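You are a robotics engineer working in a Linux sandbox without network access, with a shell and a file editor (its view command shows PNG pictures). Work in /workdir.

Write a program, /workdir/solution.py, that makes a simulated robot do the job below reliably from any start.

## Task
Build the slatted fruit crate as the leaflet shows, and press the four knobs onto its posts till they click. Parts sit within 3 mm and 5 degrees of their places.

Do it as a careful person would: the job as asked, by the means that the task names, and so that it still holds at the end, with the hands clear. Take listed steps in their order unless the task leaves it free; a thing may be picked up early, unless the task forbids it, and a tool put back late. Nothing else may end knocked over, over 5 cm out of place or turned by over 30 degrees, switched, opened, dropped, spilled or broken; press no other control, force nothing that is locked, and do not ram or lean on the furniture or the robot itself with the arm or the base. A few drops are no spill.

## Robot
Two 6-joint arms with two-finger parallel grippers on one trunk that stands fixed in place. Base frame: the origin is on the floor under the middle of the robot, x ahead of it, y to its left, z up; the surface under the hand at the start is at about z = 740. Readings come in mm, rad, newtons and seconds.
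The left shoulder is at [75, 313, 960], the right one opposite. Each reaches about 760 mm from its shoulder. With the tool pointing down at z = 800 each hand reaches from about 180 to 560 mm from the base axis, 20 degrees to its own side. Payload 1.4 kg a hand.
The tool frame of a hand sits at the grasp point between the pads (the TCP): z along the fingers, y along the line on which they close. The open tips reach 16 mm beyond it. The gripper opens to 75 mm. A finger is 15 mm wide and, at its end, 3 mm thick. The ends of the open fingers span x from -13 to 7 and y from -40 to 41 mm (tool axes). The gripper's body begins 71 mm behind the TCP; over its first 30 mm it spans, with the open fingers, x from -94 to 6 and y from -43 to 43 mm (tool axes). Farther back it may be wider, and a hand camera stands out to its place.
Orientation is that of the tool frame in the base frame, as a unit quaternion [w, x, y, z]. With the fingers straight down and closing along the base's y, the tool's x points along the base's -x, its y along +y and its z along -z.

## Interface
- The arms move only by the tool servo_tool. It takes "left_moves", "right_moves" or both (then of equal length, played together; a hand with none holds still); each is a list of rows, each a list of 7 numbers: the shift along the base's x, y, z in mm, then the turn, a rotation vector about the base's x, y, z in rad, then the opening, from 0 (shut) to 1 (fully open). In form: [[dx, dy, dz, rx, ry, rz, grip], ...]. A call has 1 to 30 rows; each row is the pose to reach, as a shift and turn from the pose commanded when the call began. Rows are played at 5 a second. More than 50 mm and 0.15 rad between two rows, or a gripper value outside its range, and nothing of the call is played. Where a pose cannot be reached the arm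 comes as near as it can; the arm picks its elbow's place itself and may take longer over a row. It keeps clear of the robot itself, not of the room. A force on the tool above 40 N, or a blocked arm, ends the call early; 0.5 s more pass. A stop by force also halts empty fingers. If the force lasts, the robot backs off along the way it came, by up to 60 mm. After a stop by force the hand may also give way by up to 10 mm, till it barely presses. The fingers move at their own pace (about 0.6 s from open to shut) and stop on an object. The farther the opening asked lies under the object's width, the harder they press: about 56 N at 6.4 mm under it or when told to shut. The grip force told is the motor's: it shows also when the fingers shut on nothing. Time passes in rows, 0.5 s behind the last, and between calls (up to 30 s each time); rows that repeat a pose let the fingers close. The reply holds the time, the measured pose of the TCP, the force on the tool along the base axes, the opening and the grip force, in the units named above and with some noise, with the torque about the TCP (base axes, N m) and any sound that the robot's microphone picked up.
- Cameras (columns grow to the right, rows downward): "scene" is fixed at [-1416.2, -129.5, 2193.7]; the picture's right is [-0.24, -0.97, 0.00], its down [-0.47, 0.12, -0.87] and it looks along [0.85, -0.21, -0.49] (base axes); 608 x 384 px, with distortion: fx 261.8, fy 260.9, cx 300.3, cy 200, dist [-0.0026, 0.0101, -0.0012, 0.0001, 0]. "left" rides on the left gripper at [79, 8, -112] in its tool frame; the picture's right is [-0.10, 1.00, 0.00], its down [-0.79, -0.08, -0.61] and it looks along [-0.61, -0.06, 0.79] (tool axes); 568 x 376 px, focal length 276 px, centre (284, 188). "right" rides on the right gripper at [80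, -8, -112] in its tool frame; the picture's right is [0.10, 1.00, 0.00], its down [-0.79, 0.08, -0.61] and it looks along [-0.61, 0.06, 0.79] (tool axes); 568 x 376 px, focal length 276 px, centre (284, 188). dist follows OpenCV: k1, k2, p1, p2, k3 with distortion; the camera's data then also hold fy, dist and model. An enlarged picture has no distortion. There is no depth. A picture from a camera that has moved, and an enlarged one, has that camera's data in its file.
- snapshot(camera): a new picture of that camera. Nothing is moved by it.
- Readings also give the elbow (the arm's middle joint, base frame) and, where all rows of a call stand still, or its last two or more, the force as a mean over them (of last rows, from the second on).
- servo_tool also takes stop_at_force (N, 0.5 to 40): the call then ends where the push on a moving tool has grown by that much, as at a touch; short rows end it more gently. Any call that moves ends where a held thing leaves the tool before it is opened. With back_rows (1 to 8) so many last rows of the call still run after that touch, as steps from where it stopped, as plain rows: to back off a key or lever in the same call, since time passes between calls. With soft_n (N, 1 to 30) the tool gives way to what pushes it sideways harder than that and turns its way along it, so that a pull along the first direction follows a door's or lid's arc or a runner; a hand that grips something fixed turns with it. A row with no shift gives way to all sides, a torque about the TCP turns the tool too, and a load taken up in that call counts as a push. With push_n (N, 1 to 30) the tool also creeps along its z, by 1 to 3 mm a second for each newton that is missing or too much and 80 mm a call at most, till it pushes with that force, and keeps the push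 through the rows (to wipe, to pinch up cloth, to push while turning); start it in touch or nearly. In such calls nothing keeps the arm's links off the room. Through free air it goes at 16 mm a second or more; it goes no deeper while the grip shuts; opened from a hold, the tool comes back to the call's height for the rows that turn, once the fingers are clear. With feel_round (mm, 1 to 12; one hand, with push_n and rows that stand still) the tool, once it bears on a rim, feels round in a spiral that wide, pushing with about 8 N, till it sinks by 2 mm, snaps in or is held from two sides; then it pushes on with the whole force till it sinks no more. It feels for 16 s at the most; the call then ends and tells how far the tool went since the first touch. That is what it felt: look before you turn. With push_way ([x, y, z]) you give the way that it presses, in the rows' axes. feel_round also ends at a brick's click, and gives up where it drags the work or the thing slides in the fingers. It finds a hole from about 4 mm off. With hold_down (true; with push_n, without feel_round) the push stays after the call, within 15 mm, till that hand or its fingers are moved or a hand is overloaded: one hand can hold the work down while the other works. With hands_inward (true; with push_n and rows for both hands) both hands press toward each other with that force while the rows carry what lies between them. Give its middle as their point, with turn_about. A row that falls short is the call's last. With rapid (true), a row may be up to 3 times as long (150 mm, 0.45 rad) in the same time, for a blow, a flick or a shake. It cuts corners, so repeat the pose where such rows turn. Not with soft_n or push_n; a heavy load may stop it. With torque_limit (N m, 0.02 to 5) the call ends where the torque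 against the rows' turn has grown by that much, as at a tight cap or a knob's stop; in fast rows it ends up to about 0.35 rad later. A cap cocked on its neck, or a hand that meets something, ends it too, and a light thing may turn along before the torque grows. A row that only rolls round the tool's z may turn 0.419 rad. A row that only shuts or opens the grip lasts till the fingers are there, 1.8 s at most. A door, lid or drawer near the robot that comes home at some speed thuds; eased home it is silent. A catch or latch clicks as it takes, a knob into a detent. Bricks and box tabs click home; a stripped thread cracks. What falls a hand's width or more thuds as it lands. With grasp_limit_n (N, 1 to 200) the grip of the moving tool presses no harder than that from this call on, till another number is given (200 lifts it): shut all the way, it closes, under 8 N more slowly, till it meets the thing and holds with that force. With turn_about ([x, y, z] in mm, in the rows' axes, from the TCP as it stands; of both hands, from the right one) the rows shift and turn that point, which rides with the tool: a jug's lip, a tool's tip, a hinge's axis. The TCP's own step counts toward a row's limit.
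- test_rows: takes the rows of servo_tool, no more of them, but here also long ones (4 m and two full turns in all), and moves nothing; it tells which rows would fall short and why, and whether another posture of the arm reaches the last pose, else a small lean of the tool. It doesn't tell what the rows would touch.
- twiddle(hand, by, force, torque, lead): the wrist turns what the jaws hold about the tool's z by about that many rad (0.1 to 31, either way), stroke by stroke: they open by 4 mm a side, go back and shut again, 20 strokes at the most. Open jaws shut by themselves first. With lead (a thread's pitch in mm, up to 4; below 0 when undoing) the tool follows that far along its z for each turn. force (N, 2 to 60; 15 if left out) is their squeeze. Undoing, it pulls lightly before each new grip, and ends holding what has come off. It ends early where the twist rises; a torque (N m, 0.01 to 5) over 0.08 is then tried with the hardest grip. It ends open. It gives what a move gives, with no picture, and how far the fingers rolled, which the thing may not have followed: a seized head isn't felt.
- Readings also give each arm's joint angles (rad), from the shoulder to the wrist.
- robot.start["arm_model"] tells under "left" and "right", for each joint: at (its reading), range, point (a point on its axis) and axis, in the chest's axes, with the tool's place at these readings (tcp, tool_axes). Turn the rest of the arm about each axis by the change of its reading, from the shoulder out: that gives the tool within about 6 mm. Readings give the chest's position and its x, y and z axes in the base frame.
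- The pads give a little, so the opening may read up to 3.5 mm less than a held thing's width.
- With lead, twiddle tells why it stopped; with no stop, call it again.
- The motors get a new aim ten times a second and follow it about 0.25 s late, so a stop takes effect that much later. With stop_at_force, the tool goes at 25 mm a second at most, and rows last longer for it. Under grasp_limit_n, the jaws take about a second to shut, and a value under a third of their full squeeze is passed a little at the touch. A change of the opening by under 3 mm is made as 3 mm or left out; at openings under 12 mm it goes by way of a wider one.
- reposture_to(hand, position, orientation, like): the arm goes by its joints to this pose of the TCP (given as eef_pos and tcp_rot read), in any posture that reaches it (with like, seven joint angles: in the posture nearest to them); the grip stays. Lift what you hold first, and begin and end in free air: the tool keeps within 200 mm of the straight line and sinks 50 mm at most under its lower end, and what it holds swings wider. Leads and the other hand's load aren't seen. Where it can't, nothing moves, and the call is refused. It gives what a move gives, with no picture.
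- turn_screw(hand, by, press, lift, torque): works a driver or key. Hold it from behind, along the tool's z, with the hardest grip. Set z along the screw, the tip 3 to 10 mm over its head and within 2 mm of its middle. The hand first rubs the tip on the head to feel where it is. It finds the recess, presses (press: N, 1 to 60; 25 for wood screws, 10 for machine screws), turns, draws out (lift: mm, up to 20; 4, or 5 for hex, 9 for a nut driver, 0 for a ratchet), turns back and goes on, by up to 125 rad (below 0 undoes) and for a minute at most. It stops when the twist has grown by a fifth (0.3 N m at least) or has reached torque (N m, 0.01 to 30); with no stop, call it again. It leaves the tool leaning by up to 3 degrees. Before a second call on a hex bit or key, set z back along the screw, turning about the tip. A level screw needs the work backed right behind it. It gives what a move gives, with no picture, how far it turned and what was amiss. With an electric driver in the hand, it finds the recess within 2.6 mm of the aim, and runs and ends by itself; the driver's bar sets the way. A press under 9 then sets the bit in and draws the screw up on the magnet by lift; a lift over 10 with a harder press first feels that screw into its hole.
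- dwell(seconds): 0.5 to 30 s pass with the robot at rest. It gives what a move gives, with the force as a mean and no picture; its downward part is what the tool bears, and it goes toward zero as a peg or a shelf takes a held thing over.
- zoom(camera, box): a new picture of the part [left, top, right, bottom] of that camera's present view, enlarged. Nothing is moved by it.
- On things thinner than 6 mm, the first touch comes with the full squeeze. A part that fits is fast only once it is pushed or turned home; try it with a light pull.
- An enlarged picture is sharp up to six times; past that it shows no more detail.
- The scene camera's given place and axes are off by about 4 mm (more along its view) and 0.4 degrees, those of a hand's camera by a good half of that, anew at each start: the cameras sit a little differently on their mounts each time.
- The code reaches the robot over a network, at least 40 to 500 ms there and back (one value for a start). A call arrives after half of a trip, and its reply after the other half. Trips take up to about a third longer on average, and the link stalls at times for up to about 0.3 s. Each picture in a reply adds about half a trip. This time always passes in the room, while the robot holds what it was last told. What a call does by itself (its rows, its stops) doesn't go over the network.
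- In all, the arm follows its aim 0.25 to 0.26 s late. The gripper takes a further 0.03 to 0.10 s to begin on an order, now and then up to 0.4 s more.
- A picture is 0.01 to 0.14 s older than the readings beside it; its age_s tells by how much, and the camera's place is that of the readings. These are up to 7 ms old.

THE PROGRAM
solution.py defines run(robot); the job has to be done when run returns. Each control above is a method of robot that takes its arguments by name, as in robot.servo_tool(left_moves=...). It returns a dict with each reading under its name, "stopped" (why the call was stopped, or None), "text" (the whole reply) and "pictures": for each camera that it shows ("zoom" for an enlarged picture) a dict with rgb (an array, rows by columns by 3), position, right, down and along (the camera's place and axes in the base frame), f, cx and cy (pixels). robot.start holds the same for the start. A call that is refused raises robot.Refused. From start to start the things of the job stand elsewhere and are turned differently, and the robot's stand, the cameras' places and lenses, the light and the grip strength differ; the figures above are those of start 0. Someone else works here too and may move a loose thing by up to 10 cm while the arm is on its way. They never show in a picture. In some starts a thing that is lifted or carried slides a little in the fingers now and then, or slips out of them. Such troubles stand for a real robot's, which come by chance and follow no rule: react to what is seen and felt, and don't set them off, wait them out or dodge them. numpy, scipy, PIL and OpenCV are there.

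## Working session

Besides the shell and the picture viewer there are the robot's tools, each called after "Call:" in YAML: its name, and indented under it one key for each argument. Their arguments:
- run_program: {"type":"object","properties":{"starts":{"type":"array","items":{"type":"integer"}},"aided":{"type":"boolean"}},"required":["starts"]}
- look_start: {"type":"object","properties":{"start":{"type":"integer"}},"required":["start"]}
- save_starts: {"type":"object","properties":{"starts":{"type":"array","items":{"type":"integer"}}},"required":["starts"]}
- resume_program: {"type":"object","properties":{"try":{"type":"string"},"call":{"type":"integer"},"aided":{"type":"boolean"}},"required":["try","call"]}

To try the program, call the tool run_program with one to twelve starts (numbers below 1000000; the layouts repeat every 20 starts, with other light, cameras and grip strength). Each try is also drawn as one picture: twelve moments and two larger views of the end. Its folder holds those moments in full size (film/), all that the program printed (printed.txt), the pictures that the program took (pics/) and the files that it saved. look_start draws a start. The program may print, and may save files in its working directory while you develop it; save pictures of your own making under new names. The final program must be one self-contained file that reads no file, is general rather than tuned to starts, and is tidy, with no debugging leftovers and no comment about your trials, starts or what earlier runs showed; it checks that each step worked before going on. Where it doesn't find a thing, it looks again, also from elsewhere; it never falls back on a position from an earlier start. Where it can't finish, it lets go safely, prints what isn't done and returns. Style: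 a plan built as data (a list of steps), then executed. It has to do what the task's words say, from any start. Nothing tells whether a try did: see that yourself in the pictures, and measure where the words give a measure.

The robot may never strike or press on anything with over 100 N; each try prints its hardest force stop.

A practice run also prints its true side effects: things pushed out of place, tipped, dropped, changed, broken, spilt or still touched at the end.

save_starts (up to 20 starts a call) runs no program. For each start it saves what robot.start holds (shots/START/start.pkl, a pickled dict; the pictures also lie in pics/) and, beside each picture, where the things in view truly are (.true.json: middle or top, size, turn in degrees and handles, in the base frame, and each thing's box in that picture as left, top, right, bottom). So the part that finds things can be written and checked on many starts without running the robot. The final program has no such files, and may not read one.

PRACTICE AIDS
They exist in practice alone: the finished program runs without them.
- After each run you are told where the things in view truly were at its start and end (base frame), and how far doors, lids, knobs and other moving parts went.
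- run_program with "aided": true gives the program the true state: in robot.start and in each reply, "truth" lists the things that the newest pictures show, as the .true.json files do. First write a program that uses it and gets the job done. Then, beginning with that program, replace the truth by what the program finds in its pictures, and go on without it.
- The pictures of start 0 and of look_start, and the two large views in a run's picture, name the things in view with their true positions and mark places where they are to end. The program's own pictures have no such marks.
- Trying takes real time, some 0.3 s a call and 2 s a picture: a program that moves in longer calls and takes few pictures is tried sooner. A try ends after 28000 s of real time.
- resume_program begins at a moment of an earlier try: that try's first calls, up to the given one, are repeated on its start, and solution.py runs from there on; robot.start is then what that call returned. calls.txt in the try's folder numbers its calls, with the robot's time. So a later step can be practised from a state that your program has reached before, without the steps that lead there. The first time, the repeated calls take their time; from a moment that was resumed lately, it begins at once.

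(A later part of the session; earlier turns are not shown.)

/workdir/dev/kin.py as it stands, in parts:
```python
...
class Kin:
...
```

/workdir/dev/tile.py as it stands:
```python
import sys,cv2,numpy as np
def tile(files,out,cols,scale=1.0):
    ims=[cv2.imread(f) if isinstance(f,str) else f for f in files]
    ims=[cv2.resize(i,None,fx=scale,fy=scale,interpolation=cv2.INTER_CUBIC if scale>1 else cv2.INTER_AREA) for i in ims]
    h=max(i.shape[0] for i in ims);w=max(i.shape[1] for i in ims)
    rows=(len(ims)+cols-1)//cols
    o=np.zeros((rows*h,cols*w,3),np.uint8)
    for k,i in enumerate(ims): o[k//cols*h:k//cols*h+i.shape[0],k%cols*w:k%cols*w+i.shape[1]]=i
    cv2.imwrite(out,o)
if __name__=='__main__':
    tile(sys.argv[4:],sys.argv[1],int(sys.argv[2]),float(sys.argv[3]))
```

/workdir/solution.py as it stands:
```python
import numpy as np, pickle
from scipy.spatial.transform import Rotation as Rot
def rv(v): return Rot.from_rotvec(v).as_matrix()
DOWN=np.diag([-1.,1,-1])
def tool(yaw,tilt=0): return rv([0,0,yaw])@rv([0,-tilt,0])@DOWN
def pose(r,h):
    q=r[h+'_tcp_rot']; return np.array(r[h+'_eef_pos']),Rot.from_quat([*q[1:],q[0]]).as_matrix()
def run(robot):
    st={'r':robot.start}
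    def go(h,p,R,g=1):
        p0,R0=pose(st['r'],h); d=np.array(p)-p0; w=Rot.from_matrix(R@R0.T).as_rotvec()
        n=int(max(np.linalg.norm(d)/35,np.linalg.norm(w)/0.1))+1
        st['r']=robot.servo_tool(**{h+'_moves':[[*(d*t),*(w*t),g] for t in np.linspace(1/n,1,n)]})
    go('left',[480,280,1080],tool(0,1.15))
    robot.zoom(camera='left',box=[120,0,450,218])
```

View /workdir/dev/t.png

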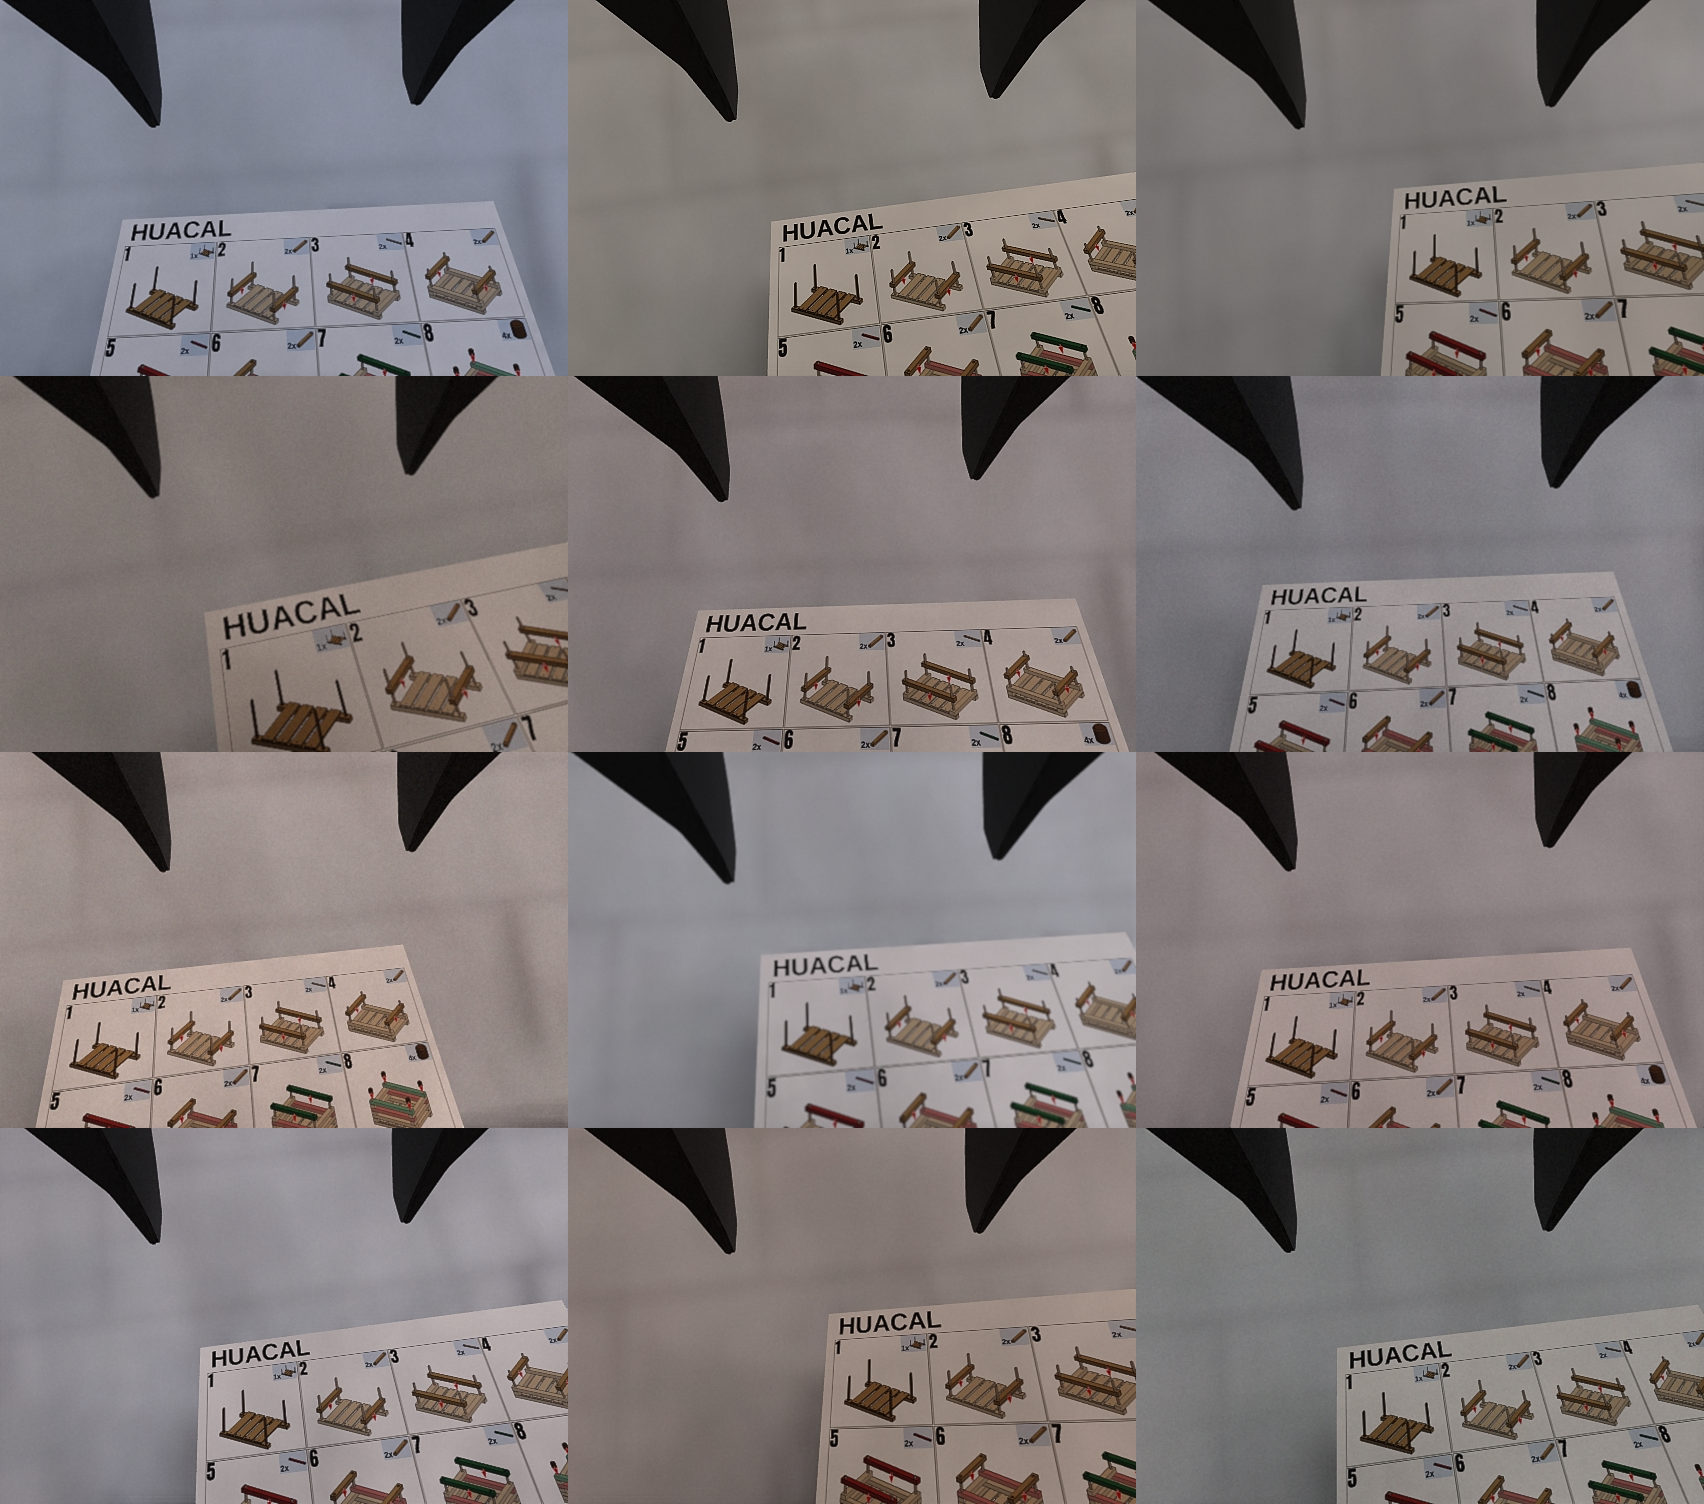

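```bash
cd /workdir; cat > dev/base0.py <<'E'
import numpy as np, pickle
from scipy.spatial.transform import Rotation as Rot
np.set_printoptions(precision=2,suppress=True,linewidth=200)
def rv(v): return Rot.from_rotvec(v).as_matrix()
DOWN=np.diag([-1.,1,-1])
def tool(yaw,tilt=0): return rv([0,0,yaw])@rv([0,-tilt,0])@DOWN
def pose(r,h):
    q=r[h+'_tcp_rot']; return np.array(r[h+'_eef_pos']),Rot.from_quat([*q[1:],q[0]]).as_matrix()
class B:
    def __init__(s,robot): s.robot=robot; s.r=robot.start; s.log=[]; s.g={'left':1,'right':1}
    def go(s,h,p,R,g=None,step=35,**kw):
        if g is not None: s.g[h]=g
        p0,R0=pose(s.r,h); d=np.array(p)-p0; w=Rot.from_matrix(R@R0.T).as_rotvec()
        n=int(max(np.linalg.norm(d)/step,np.linalg.norm(w)/0.1))+1
        s.r=s.robot.servo_tool(**{h+'_moves':[[*(d*t),*(w*t),s.g[h]] for t in np.linspace(1/n,1,n)]},**kw)
        return s.r
    def pic(s,h,box=None,at=None,w=190):
        if at is not None:
            c=s.last[h]; d=np.array(at)-c['position']; z=d@c['along']
            u=c['cx']+c['f']*(d@c['right'])/z; v=c['cy']+c['f']*(d@c['down'])/z
            hh=w*376/568; l=int(np.clip(u-w/2,0,568-w)); t=int(np.clip(v-hh/2,0,376-hh)); box=[l,t,l+w,t+int(hh)]
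        if box is None:
            r=s.robot.snapshot(camera=h); p=r['pictures'][h]; s.last=getattr(s,'last',{}); s.last[h]=p
        else:
            r=s.robot.zoom(camera=h,box=box); p=r['pictures']['zoom']
        s.log.append(dict(h=h,pic=p,box=box,r={k:v for k,v in s.r.items() if k!='pictures'}))
        return p
    def save(s): pickle.dump(s.log,open('log.pkl','wb'))
E
cat dev/base0.py > solution.py; cat >> solution.py <<'E'
def run(robot):
    b=B(robot)
    b.go('left',[560,300,1080],tool(0,0.35)); b.pic('left'); b.pic('left',[190,40,390,172]); b.pic('left',[190,120,390,252])
    b.go('left',[480,340,900],tool(0,-0.3)); b.pic('left'); b.pic('left',at=[450,336,758],w=95); b.pic('left',at=[608,344,758],w=95)
    b.go('left',[320,275,800],tool(0,0.0)); b.pic('left'); b.pic('left',at=[313,275,752],w=120)
    b.go('left',[280,275,830],tool(0,0.6)); b.pic('left')
    b.go('left',[330,200,1000],tool(-0.3,0.0))
    b.go('left',[420,120,980],tool(-0.33,-0.15)); b.pic('left')
    a=np.radians(-109); u=np.array([np.cos(a),np.sin(a),0]); v=np.array([-u[1],u[0],0]); c=np.array([594,69,0])
    b.go('left',[330,300,1000],tool(0,0.0))
    b.go('right',[400,0,900],tool(0.2,0.2)); b.pic('right')
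    for i,j in [(1,-1),(1,1)]:
        for z in [875,770]:
            b.pic('right',at=c+i*115*u+j*80*v+[0,0,z],w=95)
    b.go('right',[380,-300,940],tool(0,0.0))
    b.go('right',[470,-127,920],tool(0,-0.2)); b.pic('right')
    b.pic('right',at=[373,-127,758],w=95); b.pic('right',at=[603,-127,758],w=95)
    b.save()
E
```

```text
(no output)
```

Call:
run_program:
  starts: [0]

```text
start 0: the program ran to its end; ended at 27 s after 28 calls; force stops 0; side effects: none; picture: runs/005_start0/film.png
truly, at the start (base frame, mm): crate floor middle [594.0, 69.0, 809.0], turned -109.0 degrees; short plain slat middle [376.0, 378.0, 749.0], turned -95.0 degrees; short plain slat middle [555.0, 287.0, 749.0], turned 0.0 degrees; long plain slat middle [513.0, -297.0, 749.0], turned -1.0 degrees; long plain slat middle [488.0, -127.0, 749.0], turned 0.0 degrees; short plain slat middle [529.0, 340.0, 749.0], turned 3.0 degrees; short plain slat middle [559.0, 396.0, 749.0], turned 0.0 degrees; long red slat middle [481.0, -169.0, 749.0], turned 0.0 degrees; long red slat middle [509.0, -346.0, 749.0], turned 2.0 degrees; short plain slat middle [566.0, 480.0, 749.0], turned -1.0 degrees; short plain slat middle [565.0, 593.0, 749.0], turned 140.0 degrees; long green slat middle [417.0, -430.0, 749.0], turned -162.0 degrees; long green slat middle [486.0, -238.0, 749.0], turned 5.0 degrees; corner knob middle [360.0, 1.0, 752.0], turned 163.0 degrees; corner knob middle [313.0, 275.0, 752.0], turned -84.0 degrees; corner knob middle [430.0, 95.0, 752.0], turned 60.0 degrees
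truly, at the end (base frame, mm): crate floor middle [594.0, 69.0, 809.0], turned -109.0 degrees; short plain slat middle [376.0, 378.0, 749.0], turned -95.0 degrees; short plain slat middle [555.0, 287.0, 749.0], turned 0.0 degrees; long plain slat middle [513.0, -297.0, 749.0], turned -1.0 degrees; long plain slat middle [488.0, -127.0, 749.0], turned 0.0 degrees; short plain slat middle [529.0, 340.0, 749.0], turned 3.0 degrees; short plain slat middle [559.0, 396.0, 749.0], turned 0.0 degrees; long red slat middle [481.0, -169.0, 749.0], turned 0.0 degrees; long red slat middle [509.0, -346.0, 749.0], turned 2.0 degrees; short plain slat middle [566.0, 480.0, 749.0], turned -1.0 degrees; short plain slat middle [565.0, 593.0, 749.0], turned 140.0 degrees; long green slat middle [417.0, -430.0, 749.0], turned -162.0 degrees; long green slat middle [486.0, -238.0, 749.0], turned 5.0 degrees; corner knob middle [360.0, 1.0, 752.0], turned 163.0 degrees; corner knob middle [430.0, 95.0, 752.0], turned 60.0 degrees
```

```bash
cd /workdir; d=$(ls -d runs/* | tail -1); ls $d $d/pics | grep -v json; python3 dev/tile.py dev/t.png 3 1 $(ls $d/pics/*.png | grep -v 000_)
```

```text
runs/005_start0:
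calls.txt
film
film.png
log.pkl
pics
printed.txt
solution.py

runs/005_start0/pics:
000_left.png
000_right.png
000_scene.png
002_left.png
003_zoom.png
004_zoom.png
006_left.png
007_zoom.png
009_zoom.png
011_left.png
012_zoom.png
015_left.png
018_left.png
022_right.png
023_zoom.png
024_zoom.png
025_zoom.png
026_zoom.png
030_right.png
031_zoom.png
032_zoom.png
```

View /workdir/dev/t.png

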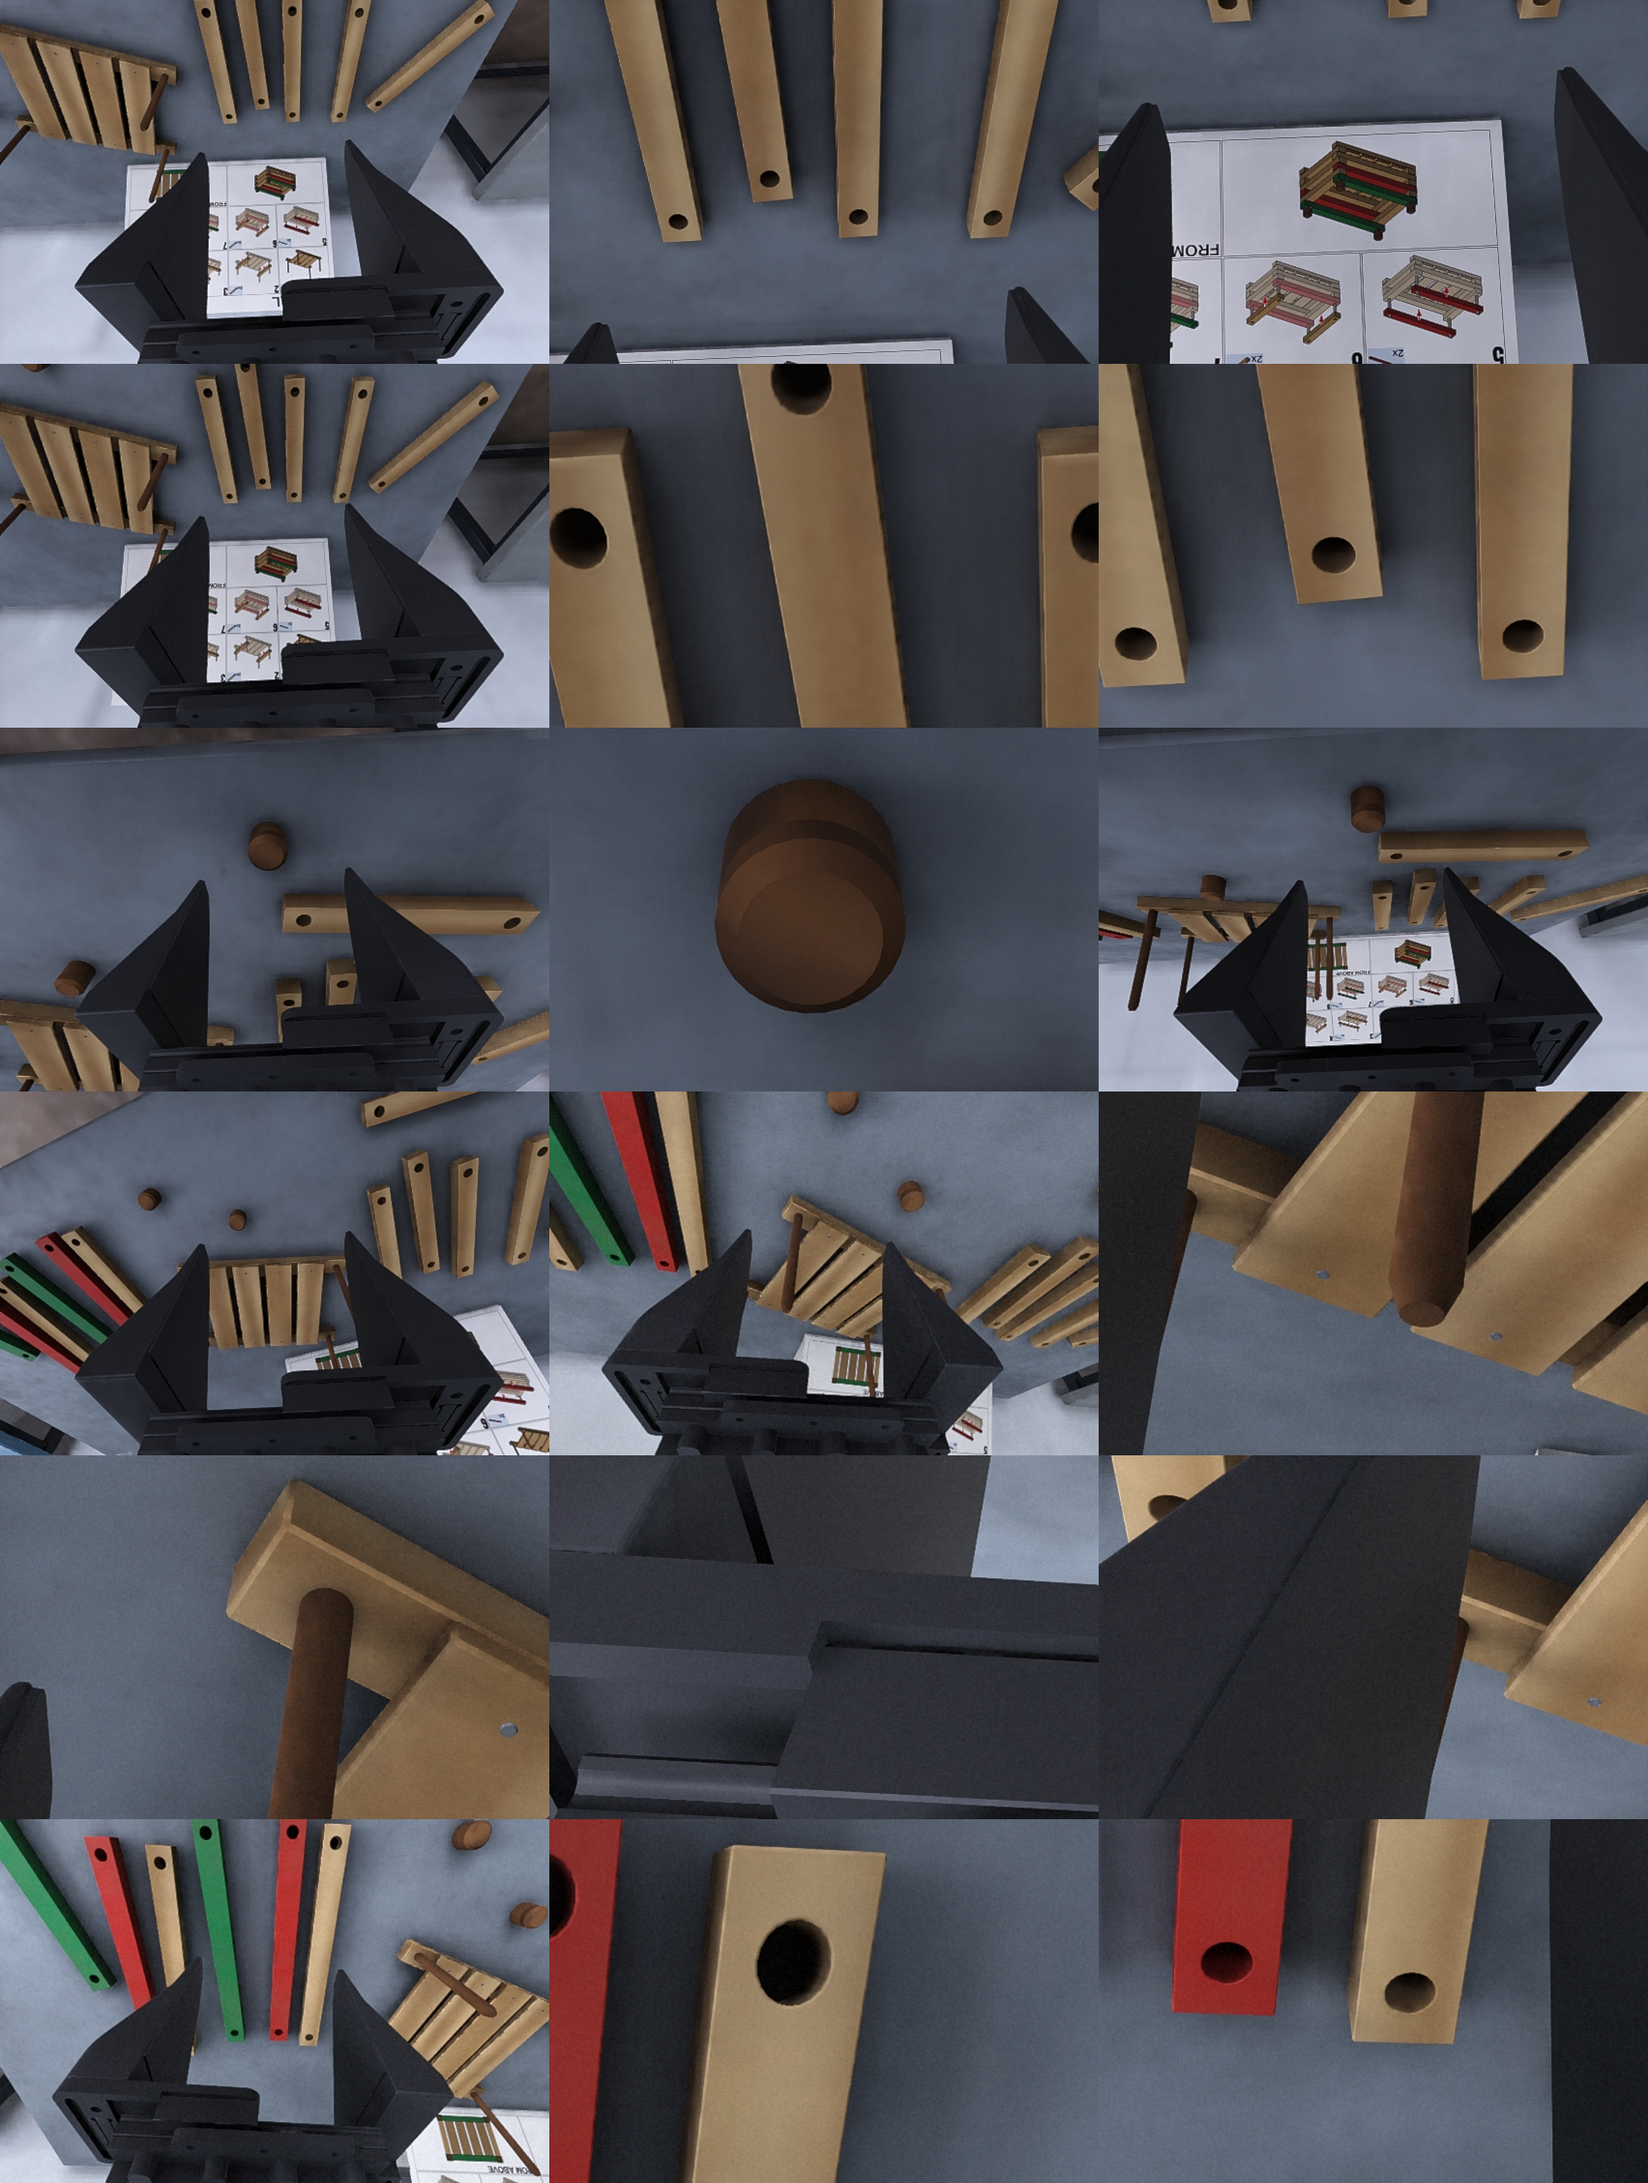

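```bash
cd /workdir; cat dev/base0.py > solution.py; cat >> solution.py <<'E'
def run(robot):
    b=B(robot)
    def show(t): print(t,{k:b.r[k] for k in b.r if k.startswith('right') and 'elbow' not in k or k=='stopped'})
    # left hand side-on for the right camera
    b.go('left',[380,150,980],tool(0,0),g=24/75)
    b.go('right',[300,-110,1000],tool(1.2,0.3))
    b.go('right',[380,-60,1130],tool(1.57,0.85)); b.pic('right'); b.pic('right',[150,30,420,208])
    b.go('left',[380,200,980],tool(1.57,0),g=24/75); b.pic('right'); b.pic('right',[150,30,420,208])
    b.go('left',[380,200,980],tool(0,0),g=24/75); b.pic('left')
    b.go('left',[330,330,980],tool(0,0),g=0); b.pic('left')
    b.go('right',[320,-150,1000],tool(0.4,0.2))
    # grip the nearest post
    a=np.radians(-109); u=np.array([np.cos(a),np.sin(a),0]); v=np.array([-u[1],u[0],0]); c=np.array([594,69,0])
    P=c+115*u-80*v; print(P)
    R=tool(0.6,0.3)
    b.go('right',P+[0,0,930],R,g=0.6); b.go('right',P+[0,0,930],R); b.pic('right'); show('above')
    b.go('right',P+[0,0,858],R,step=15);  b.go('right',P+[0,0,858],R); b.pic('right'); show('at')
    b.r=robot.servo_tool(right_moves=[[0,0,0,0,0,0,0]]*4); b.g['right']=0; b.pic('right'); show('shut')
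    b.go('right',P+[-60,-40,861],R,step=10); b.pic('right'); show('drag')
    b.go('right',P+[-130,-60,861],tool(0.6-0.3,0.3),step=10); b.pic('right'); show('drag')
    b.r=robot.servo_tool(right_moves=[[0,0,0,0,0,0,0.6]]*4); b.g['right']=0.6
    b.go('right',P+[-130,-60,960],tool(0.6-0.3,0.3)); b.pic('right')
    b.save()
E
```

```text
(no output)
```

Call:
run_program:
  starts: [0]

```text
start 0: the program ran to its end; ended at 43 s after 28 calls; force stops 0; side effects: none; picture: runs/006_start0/film.png
truly, at the start (base frame, mm): crate floor middle [594.0, 69.0, 809.0], turned -109.0 degrees; short plain slat middle [376.0, 378.0, 749.0], turned -95.0 degrees; short plain slat middle [555.0, 287.0, 749.0], turned 0.0 degrees; long plain slat middle [513.0, -297.0, 749.0], turned -1.0 degrees; long plain slat middle [488.0, -127.0, 749.0], turned 0.0 degrees; short plain slat middle [529.0, 340.0, 749.0], turned 3.0 degrees; short plain slat middle [559.0, 396.0, 749.0], turned 0.0 degrees; long red slat middle [481.0, -169.0, 749.0], turned 0.0 degrees; long red slat middle [509.0, -346.0, 749.0], turned 2.0 degrees; short plain slat middle [566.0, 480.0, 749.0], turned -1.0 degrees; short plain slat middle [565.0, 593.0, 749.0], turned 140.0 degrees; long green slat middle [417.0, -430.0, 749.0], turned -162.0 degrees; long green slat middle [486.0, -238.0, 749.0], turned 5.0 degrees; corner knob middle [360.0, 1.0, 752.0], turned 163.0 degrees; corner knob middle [313.0, 275.0, 752.0], turned -84.0 degrees; corner knob middle [430.0, 95.0, 752.0], turned 60.0 degrees
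truly, at the end (base frame, mm): crate floor middle [555.0, 108.0, 809.0], turned -111.0 degrees; short plain slat middle [376.0, 378.0, 749.0], turned -95.0 degrees; short plain slat middle [555.0, 287.0, 749.0], turned 0.0 degrees; long plain slat middle [513.0, -297.0, 749.0], turned -1.0 degrees; long plain slat middle [488.0, -127.0, 749.0], turned 0.0 degrees; short plain slat middle [529.0, 340.0, 749.0], turned 3.0 degrees; short plain slat middle [559.0, 396.0, 749.0], turned 0.0 degrees; long red slat middle [481.0, -169.0, 749.0], turned 0.0 degrees; long red slat middle [509.0, -346.0, 749.0], turned 2.0 degrees; short plain slat middle [566.0, 480.0, 749.0], turned -1.0 degrees; short plain slat middle [565.0, 593.0, 749.0], turned 140.0 degrees; long green slat middle [417.0, -430.0, 749.0], turned -162.0 degrees; long green slat middle [486.0, -238.0, 749.0], turned 5.0 degrees; corner knob middle [360.0, 1.0, 752.0], turned 163.0 degrees; corner knob middle [313.0, 275.0, 752.0], turned -84.0 degrees; corner knob middle [430.0, 95.0, 752.0], turned 60.0 degrees
[480.92 -13.69   0.  ]
above {'stopped': None, 'right_eef_pos': [479.9, -14.5, 929.1], 'right_tcp_rot': [0.141, -0.293, 0.945, 0.044], 'right_wrist_force': [5.1, 3.0, 1.0], 'right_moment': [-0.03, 0.01, -0.02], 'right_opening': 44.9, 'right_gripper_force': 0.1, 'right_joint angles': [0.597, 0.946, 0.0, 0.637, 1.262, 1.569, -0.003], "right joints allow a turn about the tool's z of": [2.094, -2.094]}
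at {'stopped': None, 'right_eef_pos': [481.3, -14.4, 858.5], 'right_tcp_rot': [0.143, -0.292, 0.945, 0.044], 'right_wrist_force': [5.8, 5.3, 0.2], 'right_moment': [-0.05, 0.03, -0.04], 'right_opening': 44.9, 'right_gripper_force': 0.1, 'right_joint angles': [0.595, 0.911, 0.0, 0.984, 0.948, 1.571, -0.003], "right joints allow a turn about the tool's z of": [2.094, -2.094]}
shut {'stopped': None, 'right_eef_pos': [481.3, -13.8, 857.5], 'right_tcp_rot': [0.143, -0.292, 0.945, 0.044], 'right_wrist_force': [0.5, 0.8, 1.1], 'right_mean force': [-0.25, -0.16, 0.48], 'right_moment': [-0.01, 0.03, 0.02], 'right_opening': 0.0, 'right_gripper_force': 37.7, 'right_joint angles': [0.597, 0.913, 0.0, 0.983, 0.946, 1.571, -0.003], "right joints allow a turn about the tool's z of": [2.094, -2.094]}
drag {'stopped': None, 'right_eef_pos': [420.9, -53.4, 859.9], 'right_tcp_rot': [0.141, -0.293, 0.945, 0.044], 'right_wrist_force': [3.8, 2.2, -0.2], 'right_moment': [-0.01, 0.02, -0.01], 'right_opening': 0.0, 'right_gripper_force': 37.3, 'right_joint angles': [0.6, 0.597, 0.0, 1.52, 0.728, 1.571, -0.002], "right joints allow a turn about the tool's z of": [2.094, -2.094]}
drag {'stopped': None, 'right_eef_pos': [350.3, -73.2, 860.4], 'right_tcp_rot': [0.149, -0.149, 0.977, 0.021], 'right_wrist_force': [4.4, 1.9, -0.9], 'right_moment': [-0.01, 0.0, 0.05], 'right_opening': 0.0, 'right_gripper_force': 38.0, 'right_joint angles': [0.672, 0.354, 0.0, 1.883, 0.623, 1.682, 0.356], "right joints allow a turn about the tool's z of": [1.745, -2.443]}
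```

```bash
cd /workdir; d=$(ls -d runs/* | tail -1); python3 dev/tile.py dev/t.png 3 1 $(ls $d/pics/*.png | grep -v 000_)
```

```text
(no output)
```

View /workdir/dev/t.png

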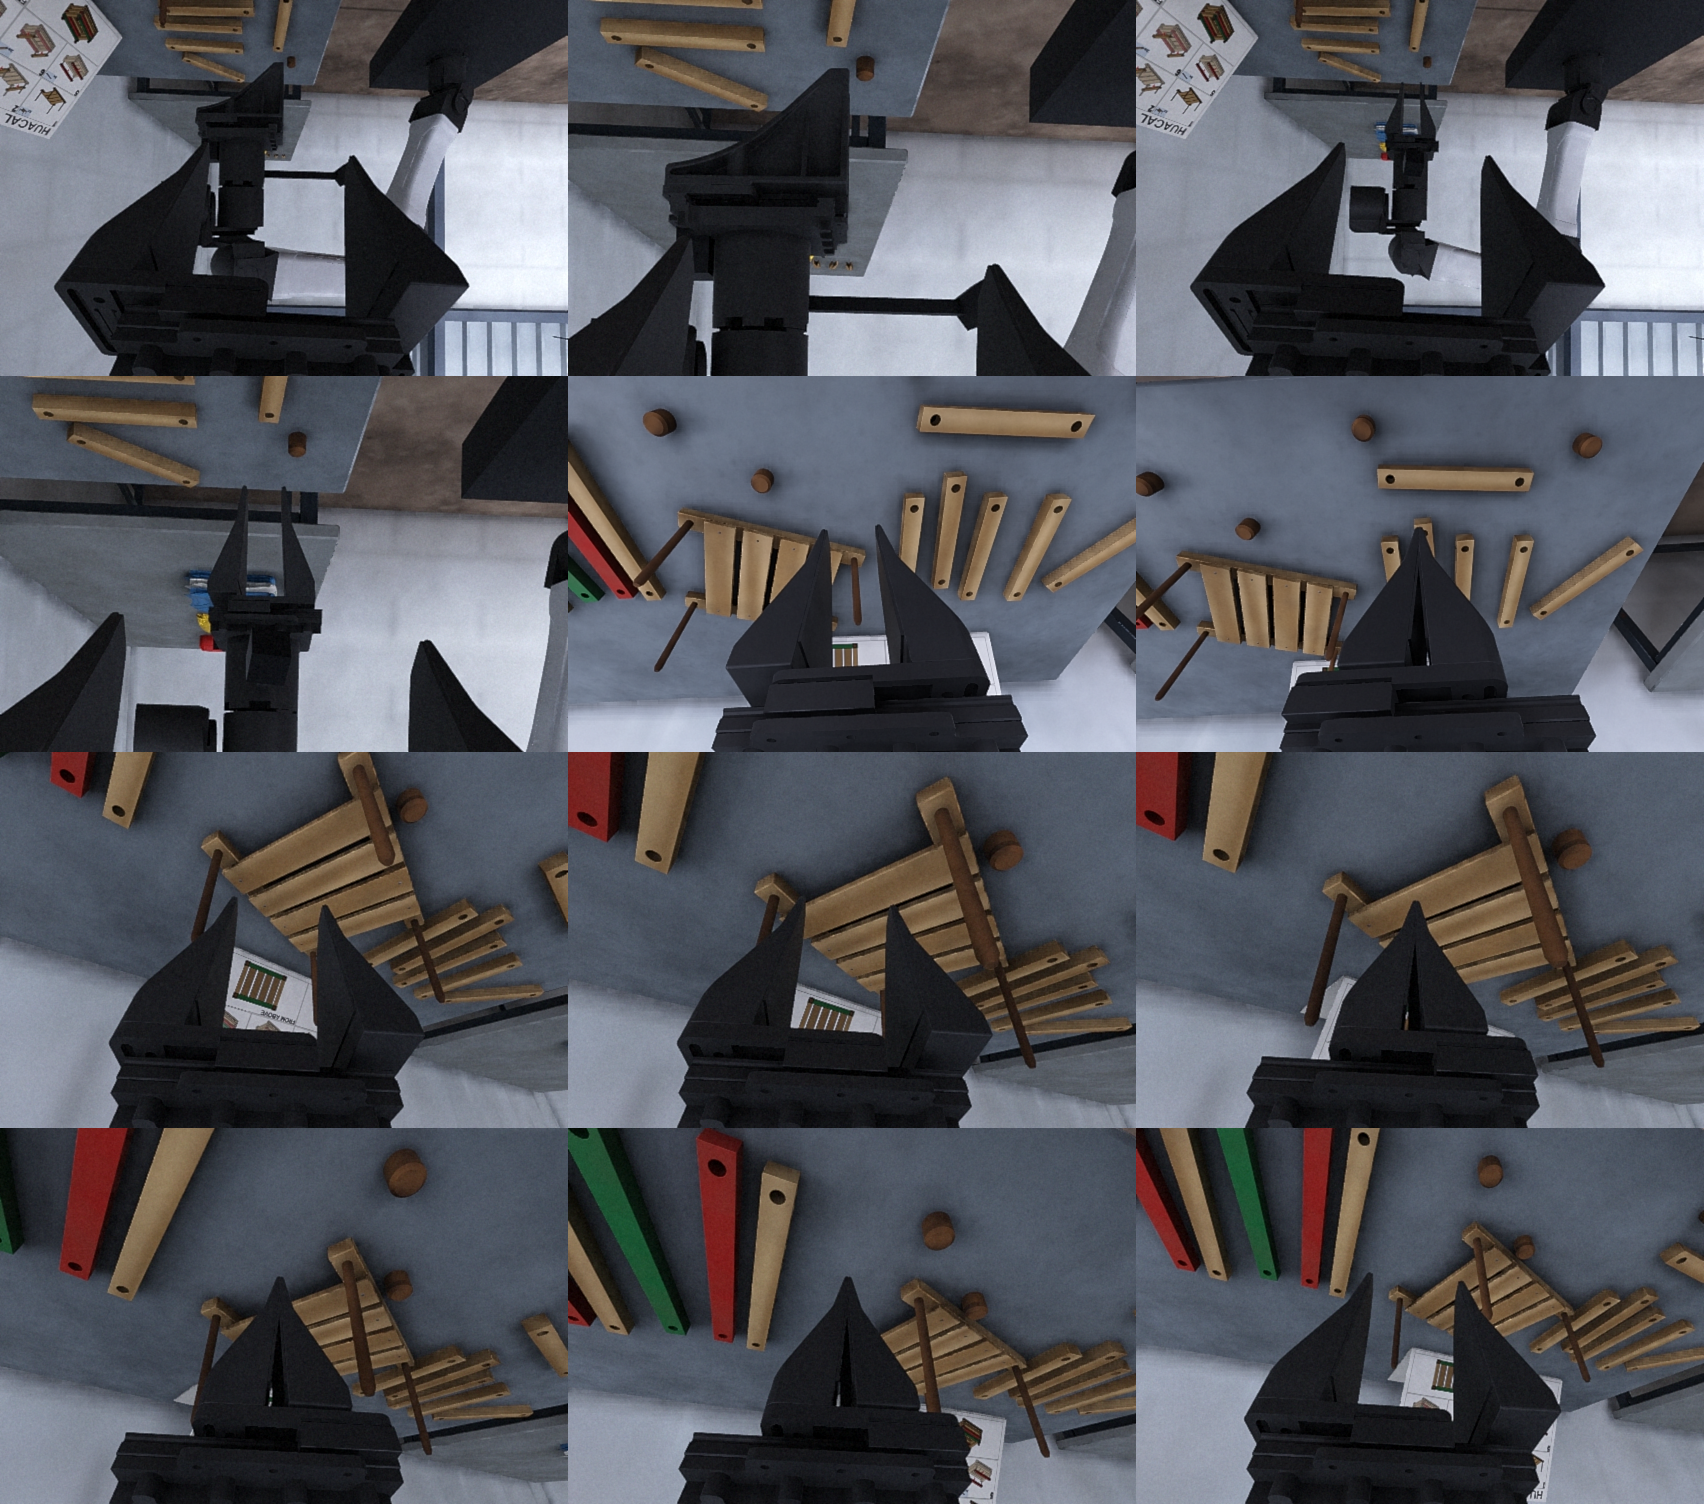

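```bash
cd /workdir; cat > dev/ov0.py <<'E'
import pickle,json,numpy as np,cv2,sys
sys.path.insert(0,'dev')
from tile import tile
log=pickle.load(open('runs/005_start0/log.pkl','rb'))
th=json.load(open('shots/0/pics/000_scene.true.json'))['things']
out=[]
for e in log:
    if e['box'] is not None: continue
    c=e['pic']; im=c['rgb'][:,:,::-1].copy()
    def P(X):
        d=np.array(X)-c['position']; z=d@c['along']
        if z<10: return None
        return (int(c['cx']+c['f']*(d@c['right'])/z),int(c['cy']+c['f']*(d@c['down'])/z))
    def line(a,b):
        a,b=P(a),P(b)
        if a and b: cv2.line(im,a,b,(0,255,255),1)
    for t in th:
        a=np.radians(t['yaw']);u=np.array([np.cos(a),np.sin(a),0]);v=np.array([-u[1],u[0],0]);C=np.array(t['centre']);L,W,H=t['size']
        if 'crate' in t['name']:
            for i in(-1,1):
                for j in(-1,1): line(C+i*115*u+j*80*v+[0,0,70],C+i*115*u+j*80*v-[0,0,55])
        else:
            q=[C+i*u*L/2+j*v*W/2+[0,0,H/2] for i,j in[(1,1),(1,-1),(-1,-1),(-1,1)]]
            for k in range(4): line(q[k],q[k-1])
    out.append(im)
out=out[1:]
c=log[-3]['pic']['rgb'][:,:,::-1]
out[2]=cv2.resize(c[100:194,380:522],None,fx=4,fy=4,interpolation=cv2.INTER_NEAREST)
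tile(out,'dev/t.png',3,1)
E
python3 dev/ov0.py
```

```text
(no output)
```

View /workdir/dev/t.png

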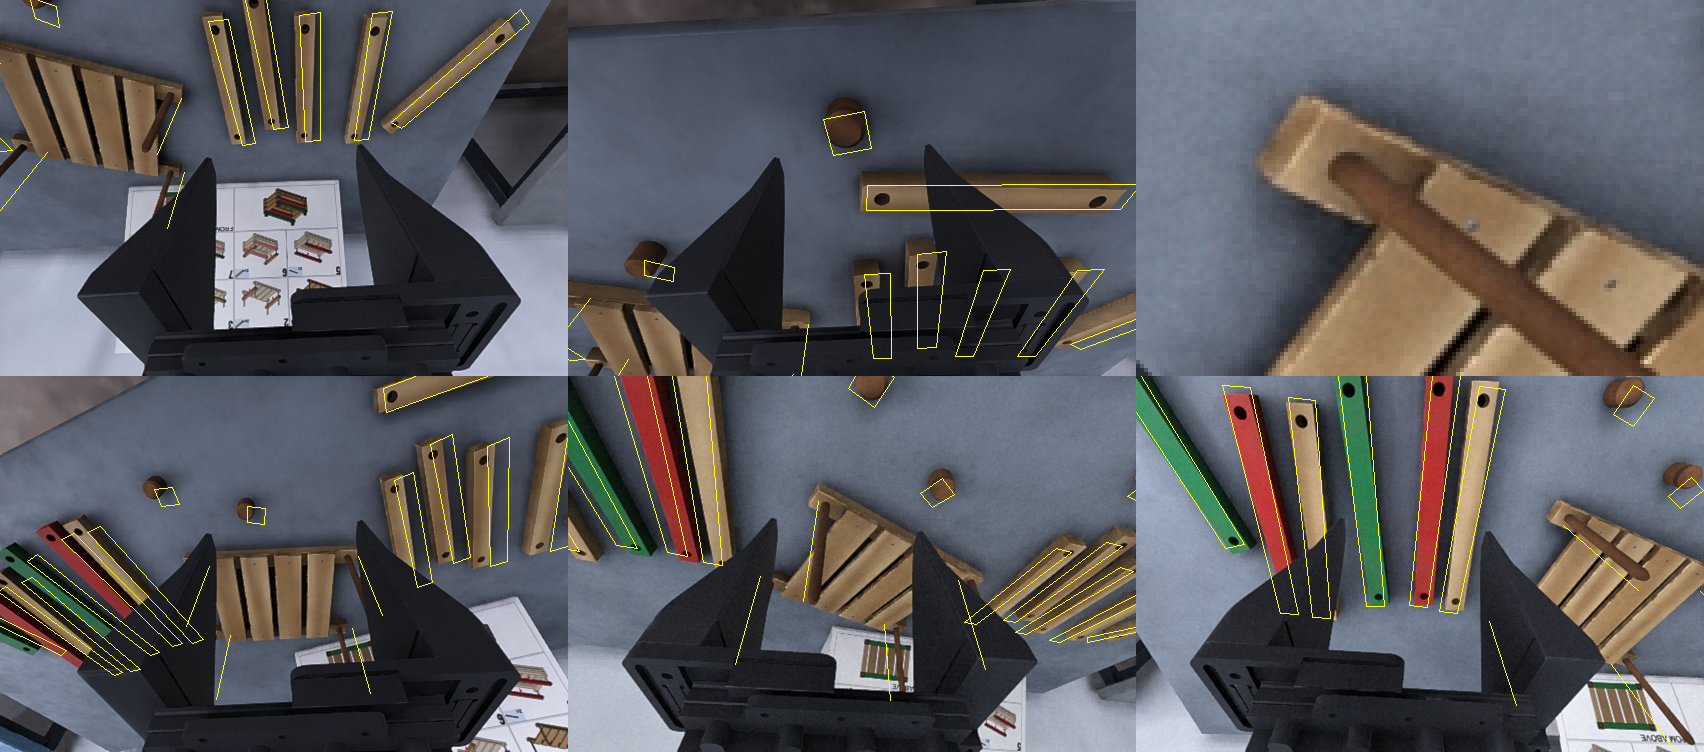

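```bash
cd /workdir; cat > dev/colours.py <<'E'
import pickle,numpy as np,cv2,sys
sys.path.insert(0,'dev')
from kin import *
from tile import tile
np.set_printoptions(precision=3,suppress=True,linewidth=200)
H=np.zeros((400,400)); H2=np.zeros((400,400)); meds=[]
acc={'left':[], 'right':[]}; mounts={'left':[], 'right':[]}
for s in range(20):
    d=pickle.load(open(f'shots/{s}/start.pkl','rb'))
    for h in ['left','right']:
        c=d['pictures'][h]; k=Kin(d,h)
        mounts[h].append(np.r_[k.R.T@(c['position']-k.p),k.R.T@c['along'],k.R.T@c['right']])
        im=cv2.GaussianBlur(c['rgb'].astype(np.float32),(0,0),0.8)
        L=np.log(im+8); a=L[...,0]-L[...,1]; b=L[...,2]-L[...,1]; l=L.mean(2)
        m=(np.hypot(a,b)<0.25)&(im.mean(2)>70)&(im.mean(2)<170); m[280:]=0
        a0,b0,l0=np.median(a[m]),np.median(b[m]),np.median(l[m]); meds.append([a0,b0,np.exp(l0)])
        H+=np.histogram2d((b-b0).ravel(),(a-a0).ravel(),400,[[-1.6,1.6],[-1.6,1.6]])[0]
        w=(b-b0<-0.25)&(a-a0>0.1)&(a-a0<.9)
        H2+=np.histogram2d((l-l0)[w],(a-a0)[w],400,[[-1.6,1.6],[-1.6,1.6]])[0]
        acc[h].append(im.mean(2)<60)
print(np.array(meds).min(0),np.array(meds).max(0))
for h in mounts: print(h,np.mean(mounts[h],0),np.ptp(mounts[h],axis=0))
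def viz(H):
    v=cv2.applyColorMap((np.log1p(H)/np.log1p(H.max())*255).astype(np.uint8),cv2.COLORMAP_JET)
    for t in np.arange(-1.5,1.6,.5):
        p=int((t+1.6)/3.2*400); v[p,:]=255 if t==0 else 128; v[:,p]=255 if t==0 else 128
    return v
tile([viz(H),viz(H2)]+[cv2.cvtColor((np.mean(acc[h],0)*255).astype(np.uint8),cv2.COLOR_GRAY2BGR) for h in acc],'dev/t.png',2,1.4)
E
python3 dev/colours.py
```

```text
[-0.088 -0.07  93.784] [  0.069   0.129 150.281]
left [  80.017    7.706 -112.845   -0.609   -0.06     0.791   -0.098    0.995   -0.   ] [0.621 0.411 0.523 0.003 0.003 0.003 0.004 0.    0.004]
right [  79.962   -8.092 -111.699   -0.609    0.06     0.791    0.097    0.995   -0.   ] [0.517 0.463 0.56  0.003 0.004 0.002 0.003 0.    0.004]
```

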